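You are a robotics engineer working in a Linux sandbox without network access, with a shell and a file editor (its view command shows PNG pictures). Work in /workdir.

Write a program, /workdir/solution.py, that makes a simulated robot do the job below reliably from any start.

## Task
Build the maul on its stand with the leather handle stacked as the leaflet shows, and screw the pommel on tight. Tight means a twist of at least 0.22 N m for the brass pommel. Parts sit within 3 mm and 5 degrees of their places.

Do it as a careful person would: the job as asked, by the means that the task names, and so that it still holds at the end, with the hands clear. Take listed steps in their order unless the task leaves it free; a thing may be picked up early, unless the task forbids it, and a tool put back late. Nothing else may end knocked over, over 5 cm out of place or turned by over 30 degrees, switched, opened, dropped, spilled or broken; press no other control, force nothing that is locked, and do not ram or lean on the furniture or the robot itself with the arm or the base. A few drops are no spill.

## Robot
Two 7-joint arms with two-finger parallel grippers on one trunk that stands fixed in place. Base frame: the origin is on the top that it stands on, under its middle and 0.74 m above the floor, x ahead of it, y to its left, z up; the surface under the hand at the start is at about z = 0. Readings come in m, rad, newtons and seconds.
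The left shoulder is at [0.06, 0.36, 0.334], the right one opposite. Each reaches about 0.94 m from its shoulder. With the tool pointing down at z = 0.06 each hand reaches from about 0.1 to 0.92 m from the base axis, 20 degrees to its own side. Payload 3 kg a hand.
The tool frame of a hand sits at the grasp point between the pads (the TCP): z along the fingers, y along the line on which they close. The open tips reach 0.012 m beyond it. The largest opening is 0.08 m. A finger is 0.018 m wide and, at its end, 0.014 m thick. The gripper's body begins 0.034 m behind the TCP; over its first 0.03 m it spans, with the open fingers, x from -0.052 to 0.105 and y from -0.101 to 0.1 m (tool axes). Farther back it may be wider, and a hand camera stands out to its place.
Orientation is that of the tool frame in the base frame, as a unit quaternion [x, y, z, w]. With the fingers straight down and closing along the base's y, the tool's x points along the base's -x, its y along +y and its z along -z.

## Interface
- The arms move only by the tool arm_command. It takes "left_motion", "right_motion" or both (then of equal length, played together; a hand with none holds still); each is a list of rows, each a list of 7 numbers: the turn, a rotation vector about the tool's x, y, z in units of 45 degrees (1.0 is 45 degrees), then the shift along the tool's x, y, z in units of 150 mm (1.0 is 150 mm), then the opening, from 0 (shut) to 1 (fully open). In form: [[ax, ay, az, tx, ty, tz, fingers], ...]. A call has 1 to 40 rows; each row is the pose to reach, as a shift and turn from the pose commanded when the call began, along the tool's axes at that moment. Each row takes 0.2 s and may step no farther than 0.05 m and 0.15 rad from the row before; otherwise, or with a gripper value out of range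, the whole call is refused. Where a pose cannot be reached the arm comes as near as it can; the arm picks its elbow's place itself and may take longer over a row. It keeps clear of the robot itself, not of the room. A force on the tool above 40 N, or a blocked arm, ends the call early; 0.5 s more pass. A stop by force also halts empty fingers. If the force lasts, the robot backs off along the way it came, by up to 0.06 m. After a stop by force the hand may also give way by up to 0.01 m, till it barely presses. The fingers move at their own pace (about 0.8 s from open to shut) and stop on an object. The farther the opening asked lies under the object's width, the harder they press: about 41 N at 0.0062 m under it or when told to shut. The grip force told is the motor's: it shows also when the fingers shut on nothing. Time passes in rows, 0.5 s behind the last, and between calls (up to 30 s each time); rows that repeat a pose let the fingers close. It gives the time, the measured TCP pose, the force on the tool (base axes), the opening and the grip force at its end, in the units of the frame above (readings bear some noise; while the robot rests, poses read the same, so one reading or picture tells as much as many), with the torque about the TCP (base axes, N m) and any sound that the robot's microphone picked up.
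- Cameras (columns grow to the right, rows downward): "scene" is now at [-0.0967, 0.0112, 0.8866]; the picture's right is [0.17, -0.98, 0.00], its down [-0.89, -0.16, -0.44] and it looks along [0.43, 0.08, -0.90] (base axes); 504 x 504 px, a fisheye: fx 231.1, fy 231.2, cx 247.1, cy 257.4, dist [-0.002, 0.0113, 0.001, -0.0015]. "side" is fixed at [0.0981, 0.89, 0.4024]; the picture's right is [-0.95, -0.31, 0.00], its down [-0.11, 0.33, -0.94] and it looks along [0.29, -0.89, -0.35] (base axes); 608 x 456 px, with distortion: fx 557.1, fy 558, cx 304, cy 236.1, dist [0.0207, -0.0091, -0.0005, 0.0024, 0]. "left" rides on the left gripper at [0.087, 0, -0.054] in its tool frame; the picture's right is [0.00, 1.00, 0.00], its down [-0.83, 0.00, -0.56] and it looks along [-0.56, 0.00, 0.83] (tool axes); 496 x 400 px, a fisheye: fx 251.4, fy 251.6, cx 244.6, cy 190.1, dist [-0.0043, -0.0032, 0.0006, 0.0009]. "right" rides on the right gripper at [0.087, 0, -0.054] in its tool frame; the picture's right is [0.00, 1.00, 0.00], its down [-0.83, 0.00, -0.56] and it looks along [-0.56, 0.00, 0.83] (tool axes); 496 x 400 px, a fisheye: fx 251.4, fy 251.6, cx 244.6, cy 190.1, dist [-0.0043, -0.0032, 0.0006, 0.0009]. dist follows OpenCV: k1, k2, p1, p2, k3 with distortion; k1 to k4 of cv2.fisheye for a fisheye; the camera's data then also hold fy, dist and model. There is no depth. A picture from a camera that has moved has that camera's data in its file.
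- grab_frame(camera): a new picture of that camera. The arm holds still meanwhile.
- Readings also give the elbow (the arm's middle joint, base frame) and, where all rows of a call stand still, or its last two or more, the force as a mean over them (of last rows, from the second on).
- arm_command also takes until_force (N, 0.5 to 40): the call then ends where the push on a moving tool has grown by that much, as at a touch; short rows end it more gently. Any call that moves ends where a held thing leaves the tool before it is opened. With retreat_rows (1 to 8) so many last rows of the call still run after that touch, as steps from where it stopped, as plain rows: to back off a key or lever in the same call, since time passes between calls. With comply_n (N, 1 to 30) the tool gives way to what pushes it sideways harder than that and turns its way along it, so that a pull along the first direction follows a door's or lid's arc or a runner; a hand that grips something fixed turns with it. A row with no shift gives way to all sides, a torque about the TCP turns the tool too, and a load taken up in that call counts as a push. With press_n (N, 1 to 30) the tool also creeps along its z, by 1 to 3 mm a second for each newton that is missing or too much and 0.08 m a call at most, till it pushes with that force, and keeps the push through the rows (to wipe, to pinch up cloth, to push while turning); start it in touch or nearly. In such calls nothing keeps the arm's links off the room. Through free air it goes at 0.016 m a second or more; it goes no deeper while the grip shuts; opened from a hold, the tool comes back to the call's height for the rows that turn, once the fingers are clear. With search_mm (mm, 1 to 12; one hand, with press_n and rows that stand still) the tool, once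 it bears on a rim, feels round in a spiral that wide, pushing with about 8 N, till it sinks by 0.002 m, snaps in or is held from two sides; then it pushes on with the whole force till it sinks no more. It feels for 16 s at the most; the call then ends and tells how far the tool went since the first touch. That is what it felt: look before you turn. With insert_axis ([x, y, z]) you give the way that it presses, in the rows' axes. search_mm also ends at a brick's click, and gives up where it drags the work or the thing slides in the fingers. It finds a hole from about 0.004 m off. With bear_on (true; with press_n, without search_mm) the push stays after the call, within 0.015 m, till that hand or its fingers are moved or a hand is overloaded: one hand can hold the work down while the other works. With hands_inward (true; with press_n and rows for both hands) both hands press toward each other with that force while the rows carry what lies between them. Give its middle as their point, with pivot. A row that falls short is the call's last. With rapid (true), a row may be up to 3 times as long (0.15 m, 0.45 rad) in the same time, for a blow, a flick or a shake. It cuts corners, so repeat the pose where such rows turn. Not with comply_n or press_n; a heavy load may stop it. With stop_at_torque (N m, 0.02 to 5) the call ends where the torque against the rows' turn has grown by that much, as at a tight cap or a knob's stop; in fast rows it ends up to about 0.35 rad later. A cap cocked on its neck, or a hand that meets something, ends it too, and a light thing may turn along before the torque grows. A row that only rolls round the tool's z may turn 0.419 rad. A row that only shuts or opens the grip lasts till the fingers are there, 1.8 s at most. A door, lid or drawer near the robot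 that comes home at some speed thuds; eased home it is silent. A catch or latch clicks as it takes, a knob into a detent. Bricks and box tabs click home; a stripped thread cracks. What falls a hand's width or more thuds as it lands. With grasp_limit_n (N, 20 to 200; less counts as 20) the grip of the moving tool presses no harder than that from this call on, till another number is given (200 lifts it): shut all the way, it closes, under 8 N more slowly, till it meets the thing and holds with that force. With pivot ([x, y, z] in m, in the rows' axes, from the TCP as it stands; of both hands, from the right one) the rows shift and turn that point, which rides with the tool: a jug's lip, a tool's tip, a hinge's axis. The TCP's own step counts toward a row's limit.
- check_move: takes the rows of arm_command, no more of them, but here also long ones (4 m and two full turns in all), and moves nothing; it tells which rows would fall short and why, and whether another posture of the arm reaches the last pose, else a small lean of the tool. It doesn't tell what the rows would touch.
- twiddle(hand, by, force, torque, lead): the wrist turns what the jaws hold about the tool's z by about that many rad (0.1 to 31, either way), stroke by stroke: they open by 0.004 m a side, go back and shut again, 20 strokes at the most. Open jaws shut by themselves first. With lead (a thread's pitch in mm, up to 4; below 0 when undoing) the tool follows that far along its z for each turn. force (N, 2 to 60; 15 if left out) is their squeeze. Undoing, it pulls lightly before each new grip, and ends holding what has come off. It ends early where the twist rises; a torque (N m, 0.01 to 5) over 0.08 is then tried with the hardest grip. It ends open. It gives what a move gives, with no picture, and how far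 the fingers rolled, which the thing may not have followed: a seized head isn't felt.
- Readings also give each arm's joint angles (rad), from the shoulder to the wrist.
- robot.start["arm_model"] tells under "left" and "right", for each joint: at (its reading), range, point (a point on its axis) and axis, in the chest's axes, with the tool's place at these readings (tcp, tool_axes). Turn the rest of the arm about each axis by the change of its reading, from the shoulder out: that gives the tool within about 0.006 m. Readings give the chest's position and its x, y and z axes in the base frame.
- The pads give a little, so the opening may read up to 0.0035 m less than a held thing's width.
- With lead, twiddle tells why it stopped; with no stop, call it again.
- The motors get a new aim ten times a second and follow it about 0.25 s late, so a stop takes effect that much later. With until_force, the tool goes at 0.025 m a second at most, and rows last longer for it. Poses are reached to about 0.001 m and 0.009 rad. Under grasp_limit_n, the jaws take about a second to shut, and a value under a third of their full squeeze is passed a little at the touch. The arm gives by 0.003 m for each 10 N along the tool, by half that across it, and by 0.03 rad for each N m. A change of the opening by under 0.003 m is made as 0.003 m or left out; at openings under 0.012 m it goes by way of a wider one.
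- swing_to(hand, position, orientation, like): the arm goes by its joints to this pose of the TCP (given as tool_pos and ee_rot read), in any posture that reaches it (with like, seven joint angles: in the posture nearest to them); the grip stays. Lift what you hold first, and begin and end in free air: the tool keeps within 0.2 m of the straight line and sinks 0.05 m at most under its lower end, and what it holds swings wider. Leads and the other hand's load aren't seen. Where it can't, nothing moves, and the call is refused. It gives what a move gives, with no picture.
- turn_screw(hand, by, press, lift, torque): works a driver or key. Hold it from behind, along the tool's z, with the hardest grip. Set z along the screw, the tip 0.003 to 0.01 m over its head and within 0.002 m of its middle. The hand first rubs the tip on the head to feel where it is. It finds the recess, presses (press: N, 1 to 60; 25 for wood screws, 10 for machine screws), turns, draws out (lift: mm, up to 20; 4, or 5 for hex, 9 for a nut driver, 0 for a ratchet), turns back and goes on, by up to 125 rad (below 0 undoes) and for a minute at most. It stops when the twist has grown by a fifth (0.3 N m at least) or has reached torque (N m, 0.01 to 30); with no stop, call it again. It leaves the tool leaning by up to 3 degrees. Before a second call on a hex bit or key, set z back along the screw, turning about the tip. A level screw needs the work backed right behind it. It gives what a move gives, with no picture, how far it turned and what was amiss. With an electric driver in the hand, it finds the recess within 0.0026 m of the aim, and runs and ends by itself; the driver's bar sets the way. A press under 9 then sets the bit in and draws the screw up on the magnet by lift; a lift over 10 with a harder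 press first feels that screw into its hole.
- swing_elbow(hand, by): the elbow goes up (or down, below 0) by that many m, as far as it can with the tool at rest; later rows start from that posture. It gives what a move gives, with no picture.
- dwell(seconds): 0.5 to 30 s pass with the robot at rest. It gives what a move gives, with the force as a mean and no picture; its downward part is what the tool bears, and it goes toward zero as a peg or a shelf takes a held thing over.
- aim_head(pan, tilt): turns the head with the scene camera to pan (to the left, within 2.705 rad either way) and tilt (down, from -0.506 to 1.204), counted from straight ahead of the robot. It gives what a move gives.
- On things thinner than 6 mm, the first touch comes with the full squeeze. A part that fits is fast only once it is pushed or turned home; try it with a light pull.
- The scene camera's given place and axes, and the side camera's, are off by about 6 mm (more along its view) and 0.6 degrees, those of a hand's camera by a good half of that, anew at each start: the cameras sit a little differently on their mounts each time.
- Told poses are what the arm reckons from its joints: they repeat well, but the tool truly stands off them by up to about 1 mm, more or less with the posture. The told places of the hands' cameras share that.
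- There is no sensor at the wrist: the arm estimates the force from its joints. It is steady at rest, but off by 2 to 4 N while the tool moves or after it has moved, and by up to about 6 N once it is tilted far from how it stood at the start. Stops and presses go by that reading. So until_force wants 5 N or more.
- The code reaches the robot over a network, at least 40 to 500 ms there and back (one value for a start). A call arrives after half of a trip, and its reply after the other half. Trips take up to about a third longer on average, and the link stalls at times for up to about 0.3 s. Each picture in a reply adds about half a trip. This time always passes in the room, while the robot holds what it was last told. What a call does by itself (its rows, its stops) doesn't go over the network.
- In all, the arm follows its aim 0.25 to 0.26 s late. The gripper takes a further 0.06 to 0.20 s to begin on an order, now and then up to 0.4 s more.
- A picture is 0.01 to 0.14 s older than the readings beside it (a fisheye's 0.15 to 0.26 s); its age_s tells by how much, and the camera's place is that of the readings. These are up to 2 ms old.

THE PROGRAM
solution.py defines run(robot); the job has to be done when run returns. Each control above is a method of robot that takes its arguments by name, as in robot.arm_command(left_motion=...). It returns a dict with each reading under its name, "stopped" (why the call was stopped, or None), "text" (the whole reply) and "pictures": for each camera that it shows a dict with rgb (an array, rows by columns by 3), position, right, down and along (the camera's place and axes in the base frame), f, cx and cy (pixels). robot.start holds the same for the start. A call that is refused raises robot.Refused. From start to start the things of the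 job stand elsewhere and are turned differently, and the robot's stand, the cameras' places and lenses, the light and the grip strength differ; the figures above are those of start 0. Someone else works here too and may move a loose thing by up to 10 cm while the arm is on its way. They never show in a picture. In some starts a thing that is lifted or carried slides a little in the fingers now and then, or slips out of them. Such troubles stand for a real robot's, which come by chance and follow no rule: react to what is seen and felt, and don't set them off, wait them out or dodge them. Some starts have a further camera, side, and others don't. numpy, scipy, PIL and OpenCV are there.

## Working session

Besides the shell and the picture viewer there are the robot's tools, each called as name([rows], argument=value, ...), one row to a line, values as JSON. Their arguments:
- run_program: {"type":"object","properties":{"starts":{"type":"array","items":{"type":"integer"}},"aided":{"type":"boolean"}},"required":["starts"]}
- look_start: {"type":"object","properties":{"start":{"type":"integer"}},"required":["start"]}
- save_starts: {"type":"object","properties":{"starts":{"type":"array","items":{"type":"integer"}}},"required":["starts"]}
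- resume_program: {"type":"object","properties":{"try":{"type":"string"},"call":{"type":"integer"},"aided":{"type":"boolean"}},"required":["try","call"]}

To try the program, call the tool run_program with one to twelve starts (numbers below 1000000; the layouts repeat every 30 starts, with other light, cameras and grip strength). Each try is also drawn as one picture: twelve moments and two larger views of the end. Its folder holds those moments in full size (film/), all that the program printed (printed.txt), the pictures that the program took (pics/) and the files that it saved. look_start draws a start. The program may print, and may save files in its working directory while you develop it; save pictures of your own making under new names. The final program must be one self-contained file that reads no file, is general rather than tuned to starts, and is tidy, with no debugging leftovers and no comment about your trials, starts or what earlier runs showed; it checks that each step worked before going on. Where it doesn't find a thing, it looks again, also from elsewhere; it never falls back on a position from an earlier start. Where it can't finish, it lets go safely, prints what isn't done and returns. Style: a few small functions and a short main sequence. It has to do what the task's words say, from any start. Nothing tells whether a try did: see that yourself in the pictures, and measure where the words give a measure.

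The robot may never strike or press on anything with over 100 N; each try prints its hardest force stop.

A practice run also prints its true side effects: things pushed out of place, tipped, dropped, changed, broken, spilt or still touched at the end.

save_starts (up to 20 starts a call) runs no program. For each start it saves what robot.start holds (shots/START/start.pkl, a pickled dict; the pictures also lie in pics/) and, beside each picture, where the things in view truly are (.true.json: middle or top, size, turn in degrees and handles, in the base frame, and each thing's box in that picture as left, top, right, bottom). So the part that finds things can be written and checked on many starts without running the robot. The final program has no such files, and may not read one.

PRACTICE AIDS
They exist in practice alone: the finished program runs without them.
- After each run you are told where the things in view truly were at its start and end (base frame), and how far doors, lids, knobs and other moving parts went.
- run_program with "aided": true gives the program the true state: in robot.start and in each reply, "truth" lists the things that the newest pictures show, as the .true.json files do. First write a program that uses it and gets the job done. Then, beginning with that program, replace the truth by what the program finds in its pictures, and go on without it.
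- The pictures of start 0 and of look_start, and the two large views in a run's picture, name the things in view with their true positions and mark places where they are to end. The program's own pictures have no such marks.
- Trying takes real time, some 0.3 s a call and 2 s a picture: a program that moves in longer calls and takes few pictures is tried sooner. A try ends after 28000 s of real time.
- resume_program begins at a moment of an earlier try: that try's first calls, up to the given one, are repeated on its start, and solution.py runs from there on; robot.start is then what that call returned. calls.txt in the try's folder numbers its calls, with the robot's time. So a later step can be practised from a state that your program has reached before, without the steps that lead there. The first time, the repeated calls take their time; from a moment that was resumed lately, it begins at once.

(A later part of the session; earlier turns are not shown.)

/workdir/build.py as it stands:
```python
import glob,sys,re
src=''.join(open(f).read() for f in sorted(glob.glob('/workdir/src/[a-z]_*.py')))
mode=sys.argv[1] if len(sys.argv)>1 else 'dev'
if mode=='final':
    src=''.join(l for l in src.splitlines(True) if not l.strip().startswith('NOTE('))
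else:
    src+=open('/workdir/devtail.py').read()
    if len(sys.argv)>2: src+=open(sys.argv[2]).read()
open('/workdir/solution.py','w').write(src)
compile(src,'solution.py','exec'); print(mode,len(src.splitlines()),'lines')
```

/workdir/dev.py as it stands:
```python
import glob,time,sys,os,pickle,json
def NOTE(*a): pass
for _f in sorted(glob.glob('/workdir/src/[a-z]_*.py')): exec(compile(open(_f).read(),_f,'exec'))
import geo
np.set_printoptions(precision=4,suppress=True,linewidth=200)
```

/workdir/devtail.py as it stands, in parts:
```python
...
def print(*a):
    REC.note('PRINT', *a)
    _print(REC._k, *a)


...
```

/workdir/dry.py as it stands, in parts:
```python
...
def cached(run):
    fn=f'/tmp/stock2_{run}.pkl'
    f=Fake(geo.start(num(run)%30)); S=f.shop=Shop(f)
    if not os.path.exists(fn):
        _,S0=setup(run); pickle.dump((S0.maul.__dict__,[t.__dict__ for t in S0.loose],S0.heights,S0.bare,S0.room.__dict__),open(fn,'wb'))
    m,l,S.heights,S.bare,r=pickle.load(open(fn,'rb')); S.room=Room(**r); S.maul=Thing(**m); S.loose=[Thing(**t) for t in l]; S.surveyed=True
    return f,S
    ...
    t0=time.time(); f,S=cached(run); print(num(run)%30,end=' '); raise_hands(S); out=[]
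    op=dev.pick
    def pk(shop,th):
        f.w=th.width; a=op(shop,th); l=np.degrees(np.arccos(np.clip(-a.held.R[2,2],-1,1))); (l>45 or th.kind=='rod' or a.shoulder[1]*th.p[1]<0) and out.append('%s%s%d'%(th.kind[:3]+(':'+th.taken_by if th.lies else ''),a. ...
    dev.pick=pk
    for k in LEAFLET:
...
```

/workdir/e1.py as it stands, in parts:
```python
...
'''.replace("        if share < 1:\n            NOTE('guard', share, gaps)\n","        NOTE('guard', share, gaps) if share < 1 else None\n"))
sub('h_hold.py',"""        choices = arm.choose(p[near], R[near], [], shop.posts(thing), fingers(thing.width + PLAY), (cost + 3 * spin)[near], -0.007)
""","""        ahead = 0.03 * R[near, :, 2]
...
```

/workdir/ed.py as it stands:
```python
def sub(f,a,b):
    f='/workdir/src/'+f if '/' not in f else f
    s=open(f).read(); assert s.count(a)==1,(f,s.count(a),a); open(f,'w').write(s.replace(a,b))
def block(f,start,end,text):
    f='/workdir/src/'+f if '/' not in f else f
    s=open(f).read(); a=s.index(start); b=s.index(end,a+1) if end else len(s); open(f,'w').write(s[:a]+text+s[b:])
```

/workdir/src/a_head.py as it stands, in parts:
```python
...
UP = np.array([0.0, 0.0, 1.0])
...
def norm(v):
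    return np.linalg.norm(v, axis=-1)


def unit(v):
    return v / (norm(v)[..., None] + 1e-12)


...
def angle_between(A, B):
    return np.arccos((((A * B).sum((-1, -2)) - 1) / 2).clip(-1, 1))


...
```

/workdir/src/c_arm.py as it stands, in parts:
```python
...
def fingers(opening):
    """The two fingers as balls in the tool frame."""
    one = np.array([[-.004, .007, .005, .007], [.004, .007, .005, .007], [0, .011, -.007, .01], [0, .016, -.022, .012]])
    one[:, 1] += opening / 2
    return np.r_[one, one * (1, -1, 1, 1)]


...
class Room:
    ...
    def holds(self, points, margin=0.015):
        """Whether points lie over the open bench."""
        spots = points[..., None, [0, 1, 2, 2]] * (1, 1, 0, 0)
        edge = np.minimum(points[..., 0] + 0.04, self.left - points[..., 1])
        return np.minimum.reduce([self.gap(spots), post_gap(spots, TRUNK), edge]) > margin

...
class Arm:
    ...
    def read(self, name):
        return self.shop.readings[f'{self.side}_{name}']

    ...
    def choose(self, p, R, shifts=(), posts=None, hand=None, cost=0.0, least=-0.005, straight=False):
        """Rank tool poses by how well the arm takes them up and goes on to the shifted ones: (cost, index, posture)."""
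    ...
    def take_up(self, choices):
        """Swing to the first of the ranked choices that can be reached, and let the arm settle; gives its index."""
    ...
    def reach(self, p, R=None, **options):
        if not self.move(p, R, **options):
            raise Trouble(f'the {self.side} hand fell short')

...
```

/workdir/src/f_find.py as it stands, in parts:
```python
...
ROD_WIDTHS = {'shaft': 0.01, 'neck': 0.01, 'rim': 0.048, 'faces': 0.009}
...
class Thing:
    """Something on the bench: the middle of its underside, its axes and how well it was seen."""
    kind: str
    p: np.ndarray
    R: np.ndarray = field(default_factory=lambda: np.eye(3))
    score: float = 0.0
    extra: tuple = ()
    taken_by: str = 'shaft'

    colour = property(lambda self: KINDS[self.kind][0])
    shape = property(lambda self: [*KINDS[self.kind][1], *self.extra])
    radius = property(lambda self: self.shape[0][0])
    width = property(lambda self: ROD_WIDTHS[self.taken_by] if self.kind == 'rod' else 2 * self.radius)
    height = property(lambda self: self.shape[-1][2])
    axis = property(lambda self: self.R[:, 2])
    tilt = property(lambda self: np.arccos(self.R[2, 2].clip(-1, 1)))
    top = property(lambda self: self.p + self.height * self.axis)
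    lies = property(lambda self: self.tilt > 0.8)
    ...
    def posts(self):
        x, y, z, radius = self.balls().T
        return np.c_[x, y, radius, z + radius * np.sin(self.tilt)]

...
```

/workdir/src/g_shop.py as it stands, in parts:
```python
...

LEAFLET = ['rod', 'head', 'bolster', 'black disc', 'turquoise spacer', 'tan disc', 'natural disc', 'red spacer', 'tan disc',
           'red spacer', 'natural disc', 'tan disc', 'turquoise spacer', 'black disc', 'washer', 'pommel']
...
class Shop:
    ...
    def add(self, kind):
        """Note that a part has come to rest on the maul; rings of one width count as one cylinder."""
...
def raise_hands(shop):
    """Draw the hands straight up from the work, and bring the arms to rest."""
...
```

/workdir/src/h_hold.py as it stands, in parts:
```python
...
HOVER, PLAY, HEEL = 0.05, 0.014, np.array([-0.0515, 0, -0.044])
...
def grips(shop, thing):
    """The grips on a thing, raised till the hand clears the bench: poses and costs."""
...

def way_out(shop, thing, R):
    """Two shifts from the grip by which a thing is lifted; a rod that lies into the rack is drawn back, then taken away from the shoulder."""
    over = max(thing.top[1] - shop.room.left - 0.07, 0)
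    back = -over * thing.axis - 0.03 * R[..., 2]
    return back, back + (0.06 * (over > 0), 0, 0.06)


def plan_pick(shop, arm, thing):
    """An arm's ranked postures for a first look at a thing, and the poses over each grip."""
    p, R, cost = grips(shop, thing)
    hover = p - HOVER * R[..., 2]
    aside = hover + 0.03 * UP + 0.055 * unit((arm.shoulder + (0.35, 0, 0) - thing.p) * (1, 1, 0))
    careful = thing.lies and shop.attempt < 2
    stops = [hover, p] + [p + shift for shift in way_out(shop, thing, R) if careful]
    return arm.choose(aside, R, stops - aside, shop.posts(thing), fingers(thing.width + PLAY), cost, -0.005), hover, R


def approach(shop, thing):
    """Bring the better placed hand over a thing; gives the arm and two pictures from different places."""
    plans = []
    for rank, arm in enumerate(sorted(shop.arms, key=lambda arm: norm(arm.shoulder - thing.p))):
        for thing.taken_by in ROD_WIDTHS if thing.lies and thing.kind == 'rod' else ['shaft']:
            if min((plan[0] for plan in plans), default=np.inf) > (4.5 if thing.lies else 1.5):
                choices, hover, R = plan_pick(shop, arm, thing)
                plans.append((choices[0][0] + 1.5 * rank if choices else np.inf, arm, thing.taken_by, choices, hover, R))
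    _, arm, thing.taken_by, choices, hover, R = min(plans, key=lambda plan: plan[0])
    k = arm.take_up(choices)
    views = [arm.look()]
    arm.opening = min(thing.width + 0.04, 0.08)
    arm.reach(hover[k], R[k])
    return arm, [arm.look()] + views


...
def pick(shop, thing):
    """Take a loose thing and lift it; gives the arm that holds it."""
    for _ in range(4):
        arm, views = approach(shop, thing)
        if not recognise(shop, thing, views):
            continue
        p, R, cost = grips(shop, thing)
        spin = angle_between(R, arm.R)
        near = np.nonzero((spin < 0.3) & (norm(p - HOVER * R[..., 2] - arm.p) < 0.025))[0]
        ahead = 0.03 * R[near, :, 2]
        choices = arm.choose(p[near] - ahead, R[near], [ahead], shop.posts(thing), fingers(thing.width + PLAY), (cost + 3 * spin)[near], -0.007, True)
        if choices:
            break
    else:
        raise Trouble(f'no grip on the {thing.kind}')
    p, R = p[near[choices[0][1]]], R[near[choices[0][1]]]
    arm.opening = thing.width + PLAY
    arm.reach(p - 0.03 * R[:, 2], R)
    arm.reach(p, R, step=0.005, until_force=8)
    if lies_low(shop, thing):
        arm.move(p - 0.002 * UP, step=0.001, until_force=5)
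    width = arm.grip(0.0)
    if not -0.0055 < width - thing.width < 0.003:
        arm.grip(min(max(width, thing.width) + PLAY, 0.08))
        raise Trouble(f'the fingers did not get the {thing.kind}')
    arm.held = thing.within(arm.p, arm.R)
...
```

```bash
cd /workdir && cat > q8.py <<'EOF'
from dry import *
f,S=cached('025_start57'); raise_hands(S)
t=[t for t in S.loose if t.kind=='black disc' and t.p[0]<0.1][0]
for k in LEAFLET[:13]:
    S.add(k)
    c=[x for x in S.loose if x.kind==k and x is not t]
    if c: S.loose.remove(c[0])
def cost_of(v):
    out=[]
    p,R,cost=grips(S,t)
    for arm in S.arms[::-1]:
        hover=p-HOVER*R[...,2] if v=='ax' else p+HOVER*UP
        d=unit((arm.shoulder + (0.35, 0, 0) - t.p) * (1, 1, 0))
        a=hover+{'ax':0.03*UP+0.055*d,'v':0.03*UP+0.055*d,'vu':0.05*UP,'vf':0.04*UP+0.04*unit(R[...,2]*(1,1,0))}[v]
        c=arm.choose(a,R,[hover-a,p-a],S.posts(t),fingers(t.width+PLAY),cost)
        out.append(c[0][0] if c else 99)
        if out[-1]<4: break
    return min(out)
v=sys.argv[1:]
print([round(cost_of(x),1) for x in ('ax','v','vu','vf')])
ys=np.arange(-0.28,0.0,0.03)
for var in v:
  print(var,ys.round(2))
  for x in (0.0,0.03,0.06,0.09,0.12,0.15):
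    row=[]
    for y in ys:
        t.p=np.array([x,y,0.]); row.append('%4.1f'%cost_of(var) if S.room.holds(t.p,0.02) else '   -')
    print(x,' '.join(row).replace('99.0','  XX'),flush=True)
EOF
(timeout 550 python q8.py ax v > /tmp/a.txt &  timeout 550 python q8.py vu vf > /tmp/b.txt; wait); cat /tmp/a.txt /tmp/b.txt
```

```text
[99, np.float64(5.2), np.float64(4.6), 99]
ax [-0.28 -0.25 -0.22 -0.19 -0.16 -0.13 -0.1  -0.07 -0.04 -0.01]
0.0    -    -   XX   XX   XX   XX   XX   XX    -    -
0.03    -   XX   XX   XX  7.5  2.3  2.6   XX   XX   XX
0.06    -   XX   XX  3.6  3.3  3.7  3.4  3.0   XX   XX
0.09    -   XX  7.8  3.8  2.9  3.0  2.3  2.2  6.8  6.8
0.12   XX   XX  3.0  2.7  2.8  3.0  2.1  2.1  2.3  2.9
0.15   XX   XX  3.7  3.0  3.0  3.7  2.8  1.9  4.3  2.8
v [-0.28 -0.25 -0.22 -0.19 -0.16 -0.13 -0.1  -0.07 -0.04 -0.01]
0.0    -    -   XX   XX   XX   XX   XX   XX    -    -
0.03    -   XX  9.2   XX  6.2  2.3  3.7   XX   XX   XX
0.06    -   XX  4.8  3.9  3.7  1.8  2.1  2.6  4.7   XX
0.09    -   XX  3.9  3.5  3.6  3.4  1.8  2.2  4.6  2.2
0.12   XX  9.6  3.8  3.3  3.0  3.0  3.3  2.1  2.2  2.6
0.15   XX   XX  3.7  3.2  2.9  3.2  3.0  3.4  4.1  2.8
[99, np.float64(5.2), np.float64(4.6), 99]
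vu [-0.28 -0.25 -0.22 -0.19 -0.16 -0.13 -0.1  -0.07 -0.04 -0.01]
0.0    -    -   XX   XX   XX   XX   XX   XX    -    -
0.03    -   XX  9.3  9.4  4.8  2.3  2.6   XX   XX   XX
0.06    -   XX  4.8  2.9  3.8  1.9  2.1  2.8  4.7   XX
0.09    -   XX  3.7  3.5  3.7  3.4  3.6  3.6  2.5  2.1
0.12   XX  9.7  3.6  3.3  3.0  3.0  3.1  3.5  3.1  2.7
0.15   XX   XX  1.9  3.5  3.1  2.9  2.7  2.8  2.4  2.4
vf [-0.28 -0.25 -0.22 -0.19 -0.16 -0.13 -0.1  -0.07 -0.04 -0.01]
0.0    -    -   XX   XX   XX   XX   XX   XX    -    -
0.03    -   XX   XX   XX   XX  6.7   XX   XX   XX   XX
0.06    -   XX   XX  6.2  2.9  2.2   XX   XX   XX   XX
0.09    -   XX   XX  4.9  2.3  2.0  2.5  3.7   XX   XX
0.12   XX   XX   XX  2.1  3.6  1.8  1.8  2.1  2.9  2.6
0.15   XX   XX  2.4  1.9  1.7  3.6  1.7  1.9  2.7  2.7
```

```bash
cd /workdir && cat > e_tmp.py <<'EOF'
from ed import *
sub('f_find.py',"""    taken_by: str = 'shaft'
""","""    taken_by: str = 'shaft'
    cramped: bool = False
""")
sub('h_hold.py','''def way_out(shop, thing, R):''','''def way_in(thing, R):
    """The direction in which the hand comes to a thing: along the fingers, or from above where room is short."""
    return unit(R[..., 2, 1, None] * R[..., 1] - UP) if thing.cramped else R[..., 2]


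def way_out(shop, thing, R):''')
sub('h_hold.py',"back = -over * thing.axis - 0.03 * R[..., 2]","back = -over * thing.axis - 0.03 * way_in(thing, R)")
sub('h_hold.py',"hover = p - HOVER * R[..., 2]\n","hover = p - HOVER * way_in(thing, R)\n")
block('h_hold.py',"    plans = []\n    for rank","    k = arm.take_up(choices)","""    plans, arms = [], sorted(shop.arms, key=lambda arm: norm(arm.shoulder - thing.p))
    holds = ROD_WIDTHS if thing.lies and thing.kind == 'rod' else ['shaft']
    for thing.cramped, arm, thing.taken_by in product((False, True), arms, holds):
        if min((plan[0] for plan in plans), default=np.inf) > (4.5 if thing.lies else 1.5) + 5 * thing.cramped:
            choices, hover, R = plan_pick(shop, arm, thing)
            cost = choices[0][0] + 1.5 * (arms.index(arm) + thing.cramped) if choices else np.inf
            plans.append((cost, arm, thing.taken_by, thing.cramped, choices, hover, R))
    _, arm, thing.taken_by, thing.cramped, choices, hover, R = min(plans, key=lambda plan: plan[0])
""")
sub('h_hold.py',"""        spin = angle_between(R, arm.R)
        near = np.nonzero((spin < 0.3) & (norm(p - HOVER * R[..., 2] - arm.p) < 0.025))[0]
        ahead = 0.03 * R[near, :, 2]
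""","""        spin = angle_between(R, arm.R)
        near = np.nonzero((spin < 0.3) & (norm(p - HOVER * way_in(thing, R) - arm.p) < 0.025))[0]
        ahead = 0.03 * way_in(thing, R[near])
""")
sub('h_hold.py',"arm.reach(p - 0.03 * R[:, 2], R)","arm.reach(p - 0.03 * way_in(thing, R), R)")
EOF
cat ed.py; python e_tmp.py; sed -n 66,112p src/h_hold.py
```

```text
def sub(f,a,b):
    f='/workdir/src/'+f if '/' not in f else f
    s=open(f).read(); assert s.count(a)==1,(f,s.count(a),a); open(f,'w').write(s.replace(a,b))
def block(f,start,end,text):
    f='/workdir/src/'+f if '/' not in f else f
    s=open(f).read(); a=s.index(start); b=s.index(end,a+1) if end else len(s); open(f,'w').write(s[:a]+text+s[b:])


def way_in(thing, R):
    """The direction in which the hand comes to a thing: along the fingers, or from above where room is short."""
    return unit(R[..., 2, 1, None] * R[..., 1] - UP) if thing.cramped else R[..., 2]


def way_out(shop, thing, R):
    """Two shifts from the grip by which a thing is lifted; a rod that lies into the rack is drawn back, then taken away from the shoulder."""
    over = max(thing.top[1] - shop.room.left - 0.07, 0)
    back = -over * thing.axis - 0.03 * way_in(thing, R)
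    return back, back + (0.06 * (over > 0), 0, 0.06)


def plan_pick(shop, arm, thing):
    """An arm's ranked postures for a first look at a thing, and the poses over each grip."""
    p, R, cost = grips(shop, thing)
    hover = p - HOVER * way_in(thing, R)
    aside = hover + 0.03 * UP + 0.055 * unit((arm.shoulder + (0.35, 0, 0) - thing.p) * (1, 1, 0))
    careful = thing.lies and shop.attempt < 2
    stops = [hover, p] + [p + shift for shift in way_out(shop, thing, R) if careful]
    return arm.choose(aside, R, stops - aside, shop.posts(thing), fingers(thing.width + PLAY), cost, -0.005), hover, R


def approach(shop, thing):
    """Bring the better placed hand over a thing; gives the arm and two pictures from different places."""
    plans, arms = [], sorted(shop.arms, key=lambda arm: norm(arm.shoulder - thing.p))
    holds = ROD_WIDTHS if thing.lies and thing.kind == 'rod' else ['shaft']
    for thing.cramped, arm, thing.taken_by in product((False, True), arms, holds):
        if min((plan[0] for plan in plans), default=np.inf) > (4.5 if thing.lies else 1.5) + 5 * thing.cramped:
            choices, hover, R = plan_pick(shop, arm, thing)
            cost = choices[0][0] + 1.5 * (arms.index(arm) + thing.cramped) if choices else np.inf
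            plans.append((cost, arm, thing.taken_by, thing.cramped, choices, hover, R))
    _, arm, thing.taken_by, thing.cramped, choices, hover, R = min(plans, key=lambda plan: plan[0])
    k = arm.take_up(choices)
    views = [arm.look()]
    arm.opening = min(thing.width + 0.04, 0.08)
    arm.reach(hover[k], R[k])
    return arm, [arm.look()] + views


def recognise(shop, thing, views):
    """Bring a loose thing's pose up to date from close pictures, the newest first; tells whether they agree on it."""
    def agreement(guess):
        return min(support([view], guess.shape, guess.p, guess.R)[0] for view in views)
    if thing.lies:
        points, guess = [], best_shift(views, thing, 0.006, 0.001)
```

```bash
cd /workdir && sed -i "s/out.append('%s%s%d'%(th.kind\[:3\]+(':'+th.taken_by if th.lies else '')/out.append('%s%s%d'%(th.kind[:3]+'^'*th.cramped+(':'+th.taken_by if th.lies else '')/; s/(l>45 or th.kind=='rod'/(l>45 or th.cramped or th.kind=='rod'/" dry.py && (timeout 560 python dry.py $(seq 0 2 29) > /tmp/a.txt 2>&1 & timeout 560 python dry.py $(seq 1 2 29) > /tmp/b.txt 2>&1; wait); cat /tmp/a.txt /tmp/b.txt
```

```text
0 rodL29 turL48 tanR47 swings 55 8s
2 rodL29 tanR48 natL47 turL47 blaL47 swings 49 7s
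4 rodL29 blaL47 turL47 tanL29 swings 51 7s
6 rod:shaftL75 rodL14 blaL47 turL47 tanR47 natL62 blaR48 swings 57 11s
8 rod:facesL90 rod:shaftR75 rodR14 blaL61 turL47 blaR54 swings 62 16s
10 rod:shaftL87 rodL14 blaL69 turL47 tanR48 swings 53 10s
12 rodL29 blaR48 tanR48 natL47 turL47 swings 46 9s
14 rodL14 blaR47 turL47 tanR55 swings 55 11s
16 rod:rimL130 rod:shaftR87 rodR14 blaR47 natR48 tanL47 tanR48 turL47 blaL47 swings 61 15s
18 rodL14 tanL69 tanR77 turL47 swings 50 9s
20 rodL29 tanR55 swings 48 9s
22 rodL14 blaL47 turL47 blaR47 swings 53 10s
24 rod:neckL106 rod:shaftR80 rodL14 blaR61 turL47 swings 58 12s
26 rod:shaftL80 rodR29 heaL47 blaL47 turL47 tanR47 blaR48 swings 50 10s
28 rodL14 turL47 tanL47 tanR48 blaR77 wasR47 swings 52 10s
1 rodL14 blaL39 tanR47 swings 48 7s
3 rod:shaftL87 rodL29 blaR48 turL48 natL47 tanR48 wasR47 swings 52 9s
5 rodL29 turL47 tanL61 blaL69 swings 51 6s
7 rodL14 turL47 tanL47 natL47 tanR48 swings 45 9s
9 rodL14 turL47 tanR55 swings 49 10s
11 rodL14 blaL61 turL47 swings 48 9s
13 rodL29 blaR48 turL47 tanR48 natL47 swings 53 9s
15 rodL29 turL47 tanR48 tanL47 wasR47 swings 53 10s
17 rod:neckL105 rod:shaftL87 rodR29 turL47 tanR48 natL47 swings 68 15s
19 rodL29 blaR48 natL77 redR48 wasR47 swings 57 12s
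21 rodL14 blaL47 natL62 turL47 blaR69 swings 54 9s
23 rod:shaftL87 rodL29 tanL29 tanL47 tanR47 turL47 blaR47 wasR47 swings 59 11s
25 rodL29 turL47 tanR55 swings 54 12s
27 rodL29 bla^R54 redR48 tanR48 natL47 turL54 blaL47 wasR47 swings 64 19s
29 rodL14 turL47 tanR48 swings 53 12s
```

```bash
cd /workdir && python - <<'EOF'
s=open('dry.py').read()
s=s.replace("    op=dev.pick\n","    op=dev.pick\n    if os.environ.get('ORD'):\n        for t in S.loose: t.score=float(os.environ['ORD'])*t.p[0]\n",1)
s=s.replace("f.w=th.width; a=op(shop,th);","f.w=th.width; sc=th.score; a=op(shop,th);")
open('dry.py','w').write(s)
EOF
(ORD=1 timeout 570 python dry.py > /tmp/a.txt 2>&1 & ORD=-1 timeout 570 python dry.py > /tmp/b.txt 2>&1; wait); grep -E "FAIL|\^|!" /tmp/a.txt; echo; grep -E "FAIL|\^|!" /tmp/b.txt; wc -l /tmp/a.txt /tmp/b.txt
```

```text
5    !limit pick [-0.4 -0.3  0.1  3.  -0.4  0.9  0. ]
27 rodL29 blaL47 redR48 natL47 tanR48 turL54 bla^R54 wasR47 swings 64 19s

27 rodL29 bla^R54 turL54 tanR48 natL47 redR48 blaL47 wasR47 swings 64 19s
  31 /tmp/a.txt
  30 /tmp/b.txt
  61 total
```

```bash
cd /workdir && cat > probe4.py <<'EOF'


if int(os.getcwd().split('start')[1]) % 30 != 27:
    _way_in = way_in

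    def way_in(thing, R):
        return _way_in(replace(thing, cramped=True), R)
EOF
python build.py dev probe4.py
```

```text
dev 1459 lines
```

run_program(starts=[207,237,267,198,201,215,226,234], aided=true)

```text
start 207: the program ran to its end; ended at 294 s after 143 calls; force stops 0; side effects: none; picture: runs/040_start207/film.png
truly, at the start (base frame, m): maul stand middle [0.257, -0.024, 0.013], turned -31.0 degrees; maul rod middle [0.354, 0.391, 0.113], turned -123.0 degrees; maul head middle [0.398, 0.292, 0.041], turned 64.0 degrees; brass bolster middle [0.315, 0.198, 0.015], turned -6.0 degrees; black leather disc middle [0.033, -0.206, 0.006], turned 129.0 degrees; turquoise leather spacer middle [0.2, 0.36, 0.02], turned -87.0 degrees; tan leather disc middle [0.334, -0.419, 0.015], turned 2.0 degrees; natural leather disc middle [0.207, 0.22, 0.015], turned -87.0 degrees; red leather spacer middle [0.21, -0.18, 0.02], turned -90.0 degrees; tan leather disc middle [0.346, 0.465, 0.015], turned 37.0 degrees; red leather spacer middle [0.28, -0.39, 0.02], turned -90.0 degrees; natural leather disc middle [0.367, -0.177, 0.015], turned -81.0 degrees; tan leather disc middle [0.121, -0.22, 0.006], turned -29.0 degrees; turquoise leather spacer middle [0.28, -0.32, 0.02], turned -90.0 degrees; black leather disc middle [0.205, 0.444, 0.015], turned 37.0 degrees; steel washer middle [0.21, -0.25, 0.019], turned -90.0 degrees
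truly, at the end (base frame, m): maul stand middle [0.257, -0.024, 0.013], turned -31.0 degrees; maul rod middle [0.38, -0.118, 0.022], turned -130.0 degrees; maul head middle [0.398, 0.292, 0.041], turned 64.0 degrees; brass bolster middle [0.315, 0.198, 0.015], turned -6.0 degrees; black leather disc middle [0.033, -0.206, 0.006], turned 129.0 degrees; turquoise leather spacer middle [0.2, 0.36, 0.02], turned -87.0 degrees; tan leather disc middle [0.334, -0.419, 0.015], turned 2.0 degrees; natural leather disc middle [0.207, 0.22, 0.015], turned -87.0 degrees; red leather spacer middle [0.21, -0.18, 0.02], turned -90.0 degrees; tan leather disc middle [0.346, 0.465, 0.015], turned 37.0 degrees; red leather spacer middle [0.28, -0.39, 0.02], turned -90.0 degrees; natural leather disc middle [0.367, -0.177, 0.015], turned -81.0 degrees; tan leather disc middle [0.121, -0.22, 0.006], turned -29.0 degrees; turquoise leather spacer middle [0.28, -0.32, 0.02], turned -90.0 degrees; black leather disc middle [0.205, 0.444, 0.015], turned 37.0 degrees; steel washer middle [0.21, -0.25, 0.019], turned -90.0 degrees
70 the left hand fell short; trying again
95 no rod in view; trying again
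119 no rod in view; trying again
142 no rod in view
142 giving up. Not done: rod, head, bolster, black disc, turquoise spacer, tan disc, natural disc, red spacer, tan disc, red spacer, natural disc, tan disc, turquoise spacer, black disc, washer, pommel, tightening the pommel
calls 143 real 425 cpu 108

start 237: the program ran to its end; ended at 763 s after 431 calls; force stops 0; side effects: none; picture: runs/040_start237/film.png
truly, at the start (base frame, m): maul stand middle [0.257, -0.024, 0.013], turned -31.0 degrees; maul rod middle [0.354, 0.391, 0.113], turned -123.0 degrees; maul head middle [0.398, 0.292, 0.041], turned 64.0 degrees; brass bolster middle [0.315, 0.198, 0.015], turned -6.0 degrees; black leather disc middle [0.033, -0.206, 0.006], turned 129.0 degrees; turquoise leather spacer middle [0.2, 0.36, 0.02], turned -87.0 degrees; tan leather disc middle [0.334, -0.419, 0.015], turned 2.0 degrees; natural leather disc middle [0.207, 0.22, 0.015], turned -87.0 degrees; red leather spacer middle [0.21, -0.18, 0.02], turned -90.0 degrees; tan leather disc middle [0.346, 0.465, 0.015], turned 37.0 degrees; red leather spacer middle [0.28, -0.39, 0.02], turned -90.0 degrees; natural leather disc middle [0.367, -0.177, 0.015], turned -81.0 degrees; tan leather disc middle [0.121, -0.22, 0.006], turned -29.0 degrees; turquoise leather spacer middle [0.28, -0.32, 0.02], turned -90.0 degrees; black leather disc middle [0.205, 0.444, 0.015], turned 37.0 degrees; steel washer middle [0.21, -0.25, 0.019], turned -90.0 degrees
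truly, at the end (base frame, m): maul stand middle [0.257, -0.024, 0.013], turned -31.0 degrees; maul rod middle [0.257, -0.024, 0.122], turned -148.0 degrees; maul head middle [0.257, -0.025, 0.062], turned -14.0 degrees; brass bolster middle [0.257, -0.024, 0.102], turned -5.0 degrees; black leather disc middle [0.256, -0.025, 0.114], turned 115.0 degrees; turquoise leather spacer middle [0.257, -0.024, 0.197], turned -101.0 degrees; tan leather disc middle [0.256, -0.024, 0.131], turned 68.0 degrees; natural leather disc middle [0.257, -0.024, 0.177], turned -71.0 degrees; red leather spacer middle [0.256, -0.024, 0.151], turned -103.0 degrees; tan leather disc middle [0.257, -0.024, 0.189], turned -7.0 degrees; red leather spacer middle [0.257, -0.024, 0.168], turned 1.0 degrees; natural leather disc middle [0.256, -0.025, 0.143], turned -66.0 degrees; tan leather disc middle [0.257, -0.024, 0.16], turned -86.0 degrees; turquoise leather spacer middle [0.257, -0.024, 0.122], turned -88.0 degrees; black leather disc middle [0.257, -0.024, 0.206], turned -7.0 degrees; steel washer middle [0.257, -0.024, 0.213], turned -89.0 degrees
115 it found no way there; nothing moved
116 it found no way there; nothing moved
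425 The maul is built and its pommel is tight.
calls 427 real 1220 cpu 91

start 267: the program ran to its end; ended at 831 s after 458 calls; force stops 0; side effects: none; picture: runs/040_start267/film.png
truly, at the start (base frame, m): maul stand middle [0.257, -0.024, 0.013], turned -31.0 degrees; maul rod middle [0.354, 0.391, 0.113], turned -123.0 degrees; maul head middle [0.398, 0.292, 0.041], turned 64.0 degrees; brass bolster middle [0.315, 0.199, 0.015], turned -6.0 degrees; black leather disc middle [0.033, -0.206, 0.006], turned 129.0 degrees; turquoise leather spacer middle [0.2, 0.36, 0.02], turned -87.0 degrees; tan leather disc middle [0.334, -0.419, 0.015], turned 2.0 degrees; natural leather disc middle [0.207, 0.22, 0.015], turned -87.0 degrees; red leather spacer middle [0.21, -0.18, 0.02], turned -90.0 degrees; tan leather disc middle [0.346, 0.465, 0.015], turned 37.0 degrees; red leather spacer middle [0.28, -0.39, 0.02], turned -90.0 degrees; natural leather disc middle [0.367, -0.177, 0.015], turned -81.0 degrees; tan leather disc middle [0.121, -0.22, 0.006], turned -29.0 degrees; turquoise leather spacer middle [0.28, -0.32, 0.02], turned -90.0 degrees; black leather disc middle [0.205, 0.444, 0.015], turned 37.0 degrees; steel washer middle [0.21, -0.25, 0.019], turned -90.0 degrees
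truly, at the end (base frame, m): maul stand middle [0.257, -0.024, 0.013], turned -31.0 degrees; maul rod middle [0.257, -0.024, 0.122], turned -148.0 degrees; maul head middle [0.257, -0.024, 0.062], turned 19.0 degrees; brass bolster middle [0.257, -0.024, 0.102], turned -49.0 degrees; black leather disc middle [0.256, -0.025, 0.206], turned 87.0 degrees; turquoise leather spacer middle [0.257, -0.025, 0.197], turned -79.0 degrees; tan leather disc middle [0.256, -0.024, 0.131], turned 77.0 degrees; natural leather disc middle [0.256, -0.025, 0.177], turned -49.0 degrees; red leather spacer middle [0.257, -0.025, 0.151], turned -59.0 degrees; tan leather disc middle [0.256, -0.024, 0.16], turned 68.0 degrees; red leather spacer middle [0.256, -0.025, 0.168], turned -53.0 degrees; natural leather disc middle [0.257, -0.024, 0.143], turned -66.0 degrees; tan leather disc middle [0.257, -0.025, 0.189], turned -111.0 degrees; turquoise leather spacer middle [0.257, -0.025, 0.122], turned -64.0 degrees; black leather disc middle [0.257, -0.025, 0.114], turned -4.0 degrees; steel washer middle [0.256, -0.025, 0.213], turned -98.0 degrees
223 the tan disc slipped out of the fingers; trying again
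456 The maul is built and its pommel is tight.
calls 458 real 1212 cpu 96

start 198: the program ran to its end; ended at 613 s after 399 calls; force stops 0; side effects: none; picture: runs/040_start198/film.png
truly, at the start (base frame, m): maul stand middle [0.311, 0.072, 0.013], turned -95.0 degrees; maul rod middle [0.365, 0.435, 0.113], turned -90.0 degrees; maul head middle [0.455, 0.416, 0.041], turned 23.0 degrees; brass bolster middle [0.365, 0.27, 0.015], turned -90.0 degrees; black leather disc middle [0.281, -0.28, 0.015], turned 171.0 degrees; turquoise leather spacer middle [0.26, 0.41, 0.02], turned -90.0 degrees; tan leather disc middle [0.376, -0.201, 0.015], turned -70.0 degrees; natural leather disc middle [0.26, 0.27, 0.015], turned -90.0 degrees; red leather spacer middle [0.26, -0.13, 0.02], turned -90.0 degrees; tan leather disc middle [0.215, 0.518, 0.013], turned -72.0 degrees; red leather spacer middle [0.33, -0.34, 0.02], turned -90.0 degrees; natural leather disc middle [0.411, -0.347, 0.015], turned -74.0 degrees; tan leather disc middle [0.214, -0.325, 0.013], turned 84.0 degrees; turquoise leather spacer middle [0.33, -0.27, 0.02], turned -90.0 degrees; black leather disc middle [0.329, 0.512, 0.015], turned 47.0 degrees; steel washer middle [0.26, -0.2, 0.019], turned -90.0 degrees
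truly, at the end (base frame, m): maul stand middle [0.311, 0.071, 0.013], turned -95.0 degrees; maul rod middle [0.311, 0.072, 0.122], turned -92.0 degrees; maul head middle [0.311, 0.071, 0.062], turned 6.0 degrees; brass bolster middle [0.31, 0.071, 0.102], turned 178.0 degrees; black leather disc middle [0.311, 0.071, 0.206], turned 155.0 degrees; turquoise leather spacer middle [0.311, 0.071, 0.122], turned -93.0 degrees; tan leather disc middle [0.31, 0.071, 0.16], turned -73.0 degrees; natural leather disc middle [0.311, 0.071, 0.143], turned -64.0 degrees; red leather spacer middle [0.311, 0.071, 0.151], turned -141.0 degrees; tan leather disc middle [0.311, 0.071, 0.131], turned -70.0 degrees; red leather spacer middle [0.311, 0.071, 0.168], turned -60.0 degrees; natural leather disc middle [0.311, 0.071, 0.177], turned -61.0 degrees; tan leather disc middle [0.311, 0.071, 0.189], turned 29.0 degrees; turquoise leather spacer middle [0.311, 0.071, 0.197], turned -107.0 degrees; black leather disc middle [0.311, 0.071, 0.114], turned 15.0 degrees; steel washer middle [0.311, 0.071, 0.213], turned -123.0 degrees
397 The maul is built and its pommel is tight.
calls 399 real 1052 cpu 78

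start 201: the program ran to its end; ended at 755 s after 444 calls; force stops 0; side effects: none; picture: runs/040_start201/film.png
truly, at the start (base frame, m): maul stand middle [0.346, 0.037, 0.013], turned -143.0 degrees; maul rod middle [0.419, 0.48, 0.113], turned 55.0 degrees; maul head middle [0.353, 0.351, 0.044], turned -94.0 degrees; brass bolster middle [0.375, 0.273, 0.015], turned -50.0 degrees; black leather disc middle [0.211, -0.344, 0.012], turned 164.0 degrees; turquoise leather spacer middle [0.253, 0.423, 0.02], turned -94.0 degrees; tan leather disc middle [0.392, -0.392, 0.011], turned 53.0 degrees; natural leather disc middle [0.208, 0.5, 0.011], turned -174.0 degrees; red leather spacer middle [0.26, -0.13, 0.02], turned -90.0 degrees; tan leather disc middle [0.337, 0.472, 0.015], turned 58.0 degrees; red leather spacer middle [0.33, -0.34, 0.02], turned -90.0 degrees; natural leather disc middle [0.411, -0.105, 0.015], turned 25.0 degrees; tan leather disc middle [0.127, -0.116, 0.006], turned 93.0 degrees; turquoise leather spacer middle [0.33, -0.27, 0.02], turned -90.0 degrees; black leather disc middle [0.248, 0.353, 0.015], turned -94.0 degrees; steel washer middle [0.26, -0.2, 0.019], turned -90.0 degrees
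truly, at the end (base frame, m): maul stand middle [0.346, 0.037, 0.013], turned -143.0 degrees; maul rod middle [0.346, 0.037, 0.122], turned 40.0 degrees; maul head middle [0.345, 0.037, 0.062], turned -145.0 degrees; brass bolster middle [0.346, 0.037, 0.102], turned -137.0 degrees; black leather disc middle [0.346, 0.037, 0.206], turned 138.0 degrees; turquoise leather spacer middle [0.345, 0.037, 0.122], turned -90.0 degrees; tan leather disc middle [0.346, 0.037, 0.189], turned 12.0 degrees; natural leather disc middle [0.345, 0.037, 0.177], turned -169.0 degrees; red leather spacer middle [0.345, 0.037, 0.151], turned -119.0 degrees; tan leather disc middle [0.346, 0.037, 0.131], turned 33.0 degrees; red leather spacer middle [0.346, 0.037, 0.168], turned -70.0 degrees; natural leather disc middle [0.345, 0.037, 0.143], turned 43.0 degrees; tan leather disc middle [0.346, 0.037, 0.16], turned 50.0 degrees; turquoise leather spacer middle [0.346, 0.037, 0.197], turned -102.0 degrees; black leather disc middle [0.346, 0.037, 0.114], turned -73.0 degrees; steel washer middle [0.346, 0.037, 0.213], turned -87.0 degrees
98 the bolster slipped out of the fingers; trying again
442 The maul is built and its pommel is tight.
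calls 444 real 1152 cpu 92

start 215: the program ran to its end; ended at 770 s after 475 calls; force stops 0; side effects: none; picture: runs/040_start215/film.png
truly, at the start (base frame, m): maul stand middle [0.354, 0.065, 0.013], turned 130.0 degrees; maul rod middle [0.332, 0.473, 0.113], turned 145.0 degrees; maul head middle [0.458, 0.416, 0.041], turned -52.0 degrees; brass bolster middle [0.364, 0.232, 0.014], turned -141.0 degrees; black leather disc middle [0.156, -0.122, 0.006], turned -71.0 degrees; turquoise leather spacer middle [0.26, 0.415, 0.02], turned -90.0 degrees; tan leather disc middle [0.407, -0.224, 0.015], turned -58.0 degrees; natural leather disc middle [0.377, 0.365, 0.015], turned -101.0 degrees; red leather spacer middle [0.26, -0.13, 0.02], turned -90.0 degrees; tan leather disc middle [0.214, 0.524, 0.012], turned -100.0 degrees; red leather spacer middle [0.33, -0.34, 0.02], turned -90.0 degrees; natural leather disc middle [0.4, -0.147, 0.015], turned 47.0 degrees; tan leather disc middle [0.26, -0.285, 0.015], turned 170.0 degrees; turquoise leather spacer middle [0.33, -0.27, 0.02], turned -90.0 degrees; black leather disc middle [0.216, 0.47, 0.013], turned -164.0 degrees; steel washer middle [0.26, -0.2, 0.019], turned -90.0 degrees
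truly, at the end (base frame, m): maul stand middle [0.353, 0.065, 0.013], turned 130.0 degrees; maul rod middle [0.353, 0.065, 0.122], turned 73.0 degrees; maul head middle [0.353, 0.066, 0.062], turned 164.0 degrees; brass bolster middle [0.353, 0.065, 0.102], turned 132.0 degrees; black leather disc middle [0.353, 0.065, 0.114], turned -138.0 degrees; turquoise leather spacer middle [0.354, 0.065, 0.122], turned -91.0 degrees; tan leather disc middle [0.353, 0.065, 0.16], turned -46.0 degrees; natural leather disc middle [0.353, 0.065, 0.177], turned -136.0 degrees; red leather spacer middle [0.353, 0.065, 0.151], turned -160.0 degrees; tan leather disc middle [0.353, 0.065, 0.131], turned -117.0 degrees; red leather spacer middle [0.353, 0.065, 0.168], turned -92.0 degrees; natural leather disc middle [0.353, 0.066, 0.143], turned 64.0 degrees; tan leather disc middle [0.353, 0.065, 0.189], turned 128.0 degrees; turquoise leather spacer middle [0.353, 0.065, 0.197], turned -123.0 degrees; black leather disc middle [0.353, 0.065, 0.206], turned 132.0 degrees; steel washer middle [0.353, 0.065, 0.213], turned -123.0 degrees
78 the head slipped out of the fingers; trying again
473 The maul is built and its pommel is tight.
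calls 475 real 1234 cpu 96

start 226: the program ran to its end; ended at 839 s after 449 calls; force stops 0; side effects: none; picture: runs/040_start226/film.png
truly, at the start (base frame, m): maul stand middle [0.341, 0.091, 0.013], turned -82.0 degrees; maul rod middle [0.325, 0.712, -0.015], turned 163.0 degrees; maul head middle [0.407, 0.36, 0.044], turned 73.0 degrees; brass bolster middle [0.398, 0.505, 0.015], turned -85.0 degrees; black leather disc middle [0.091, -0.139, 0.006], turned -20.0 degrees; turquoise leather spacer middle [0.258, 0.421, 0.02], turned -90.0 degrees; tan leather disc middle [0.401, -0.162, 0.015], turned 21.0 degrees; natural leather disc middle [0.41, 0.283, 0.015], turned 147.0 degrees; red leather spacer middle [0.26, -0.13, 0.02], turned -90.0 degrees; tan leather disc middle [0.206, 0.497, 0.011], turned -76.0 degrees; red leather spacer middle [0.33, -0.34, 0.02], turned -90.0 degrees; natural leather disc middle [0.301, -0.388, 0.012], turned 101.0 degrees; tan leather disc middle [0.117, -0.222, 0.006], turned 30.0 degrees; turquoise leather spacer middle [0.33, -0.27, 0.02], turned -90.0 degrees; black leather disc middle [0.258, 0.351, 0.015], turned -90.0 degrees; steel washer middle [0.26, -0.2, 0.019], turned -90.0 degrees
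truly, at the end (base frame, m): maul stand middle [0.341, 0.091, 0.013], turned -83.0 degrees; maul rod middle [0.341, 0.091, 0.122], turned -20.0 degrees; maul head middle [0.341, 0.091, 0.062], turned 54.0 degrees; brass bolster middle [0.341, 0.091, 0.102], turned -121.0 degrees; black leather disc middle [0.34, 0.091, 0.206], turned -72.0 degrees; turquoise leather spacer middle [0.34, 0.091, 0.122], turned -111.0 degrees; tan leather disc middle [0.34, 0.091, 0.189], turned 30.0 degrees; natural leather disc middle [0.34, 0.091, 0.143], turned 143.0 degrees; red leather spacer middle [0.34, 0.091, 0.151], turned -127.0 degrees; tan leather disc middle [0.341, 0.091, 0.131], turned -141.0 degrees; red leather spacer middle [0.34, 0.091, 0.168], turned -142.0 degrees; natural leather disc middle [0.341, 0.091, 0.177], turned 54.0 degrees; tan leather disc middle [0.34, 0.091, 0.16], turned -22.0 degrees; turquoise leather spacer middle [0.34, 0.091, 0.197], turned -111.0 degrees; black leather disc middle [0.341, 0.091, 0.114], turned -81.0 degrees; steel washer middle [0.34, 0.091, 0.213], turned -95.0 degrees
447 The maul is built and its pommel is tight.
calls 449 real 1227 cpu 85

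start 234: the program ran to its end; ended at 882 s after 451 calls; force stops 0; side effects: none; picture: runs/040_start234/film.png
truly, at the start (base frame, m): maul stand middle [0.356, 0.008, 0.013], turned 160.0 degrees; maul rod middle [0.362, 0.631, 0.0], turned 5.0 degrees; maul head middle [0.367, 0.258, 0.044], turned 117.0 degrees; brass bolster middle [0.453, 0.304, 0.011], turned -123.0 degrees; black leather disc middle [0.206, -0.381, 0.011], turned -64.0 degrees; turquoise leather spacer middle [0.26, 0.36, 0.02], turned -90.0 degrees; tan leather disc middle [0.348, -0.182, 0.015], turned -22.0 degrees; natural leather disc middle [0.26, 0.22, 0.015], turned -90.0 degrees; red leather spacer middle [0.26, -0.18, 0.02], turned -90.0 degrees; tan leather disc middle [0.368, 0.362, 0.015], turned 132.0 degrees; red leather spacer middle [0.33, -0.39, 0.02], turned -90.0 degrees; natural leather disc middle [0.382, -0.32, 0.015], turned 80.0 degrees; tan leather disc middle [0.193, -0.236, 0.006], turned -141.0 degrees; turquoise leather spacer middle [0.33, -0.32, 0.02], turned -90.0 degrees; black leather disc middle [0.438, 0.413, 0.015], turned -166.0 degrees; steel washer middle [0.26, -0.25, 0.019], turned -90.0 degrees
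truly, at the end (base frame, m): maul stand middle [0.356, 0.008, 0.013], turned 160.0 degrees; maul rod middle [0.356, 0.008, 0.122], turned 42.0 degrees; maul head middle [0.356, 0.008, 0.062], turned 84.0 degrees; brass bolster middle [0.356, 0.009, 0.102], turned -173.0 degrees; black leather disc middle [0.356, 0.008, 0.206], turned -97.0 degrees; turquoise leather spacer middle [0.356, 0.009, 0.122], turned -63.0 degrees; tan leather disc middle [0.356, 0.008, 0.131], turned -99.0 degrees; natural leather disc middle [0.356, 0.009, 0.177], turned -32.0 degrees; red leather spacer middle [0.356, 0.008, 0.151], turned -123.0 degrees; tan leather disc middle [0.356, 0.008, 0.189], turned 98.0 degrees; red leather spacer middle [0.356, 0.009, 0.168], turned -49.0 degrees; natural leather disc middle [0.356, 0.008, 0.143], turned 89.0 degrees; tan leather disc middle [0.356, 0.008, 0.16], turned -158.0 degrees; turquoise leather spacer middle [0.356, 0.008, 0.197], turned -75.0 degrees; black leather disc middle [0.356, 0.008, 0.114], turned 158.0 degrees; steel washer middle [0.356, 0.008, 0.213], turned -108.0 degrees
448 The maul is built and its pommel is tight.
calls 450 real 1182 cpu 84
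```

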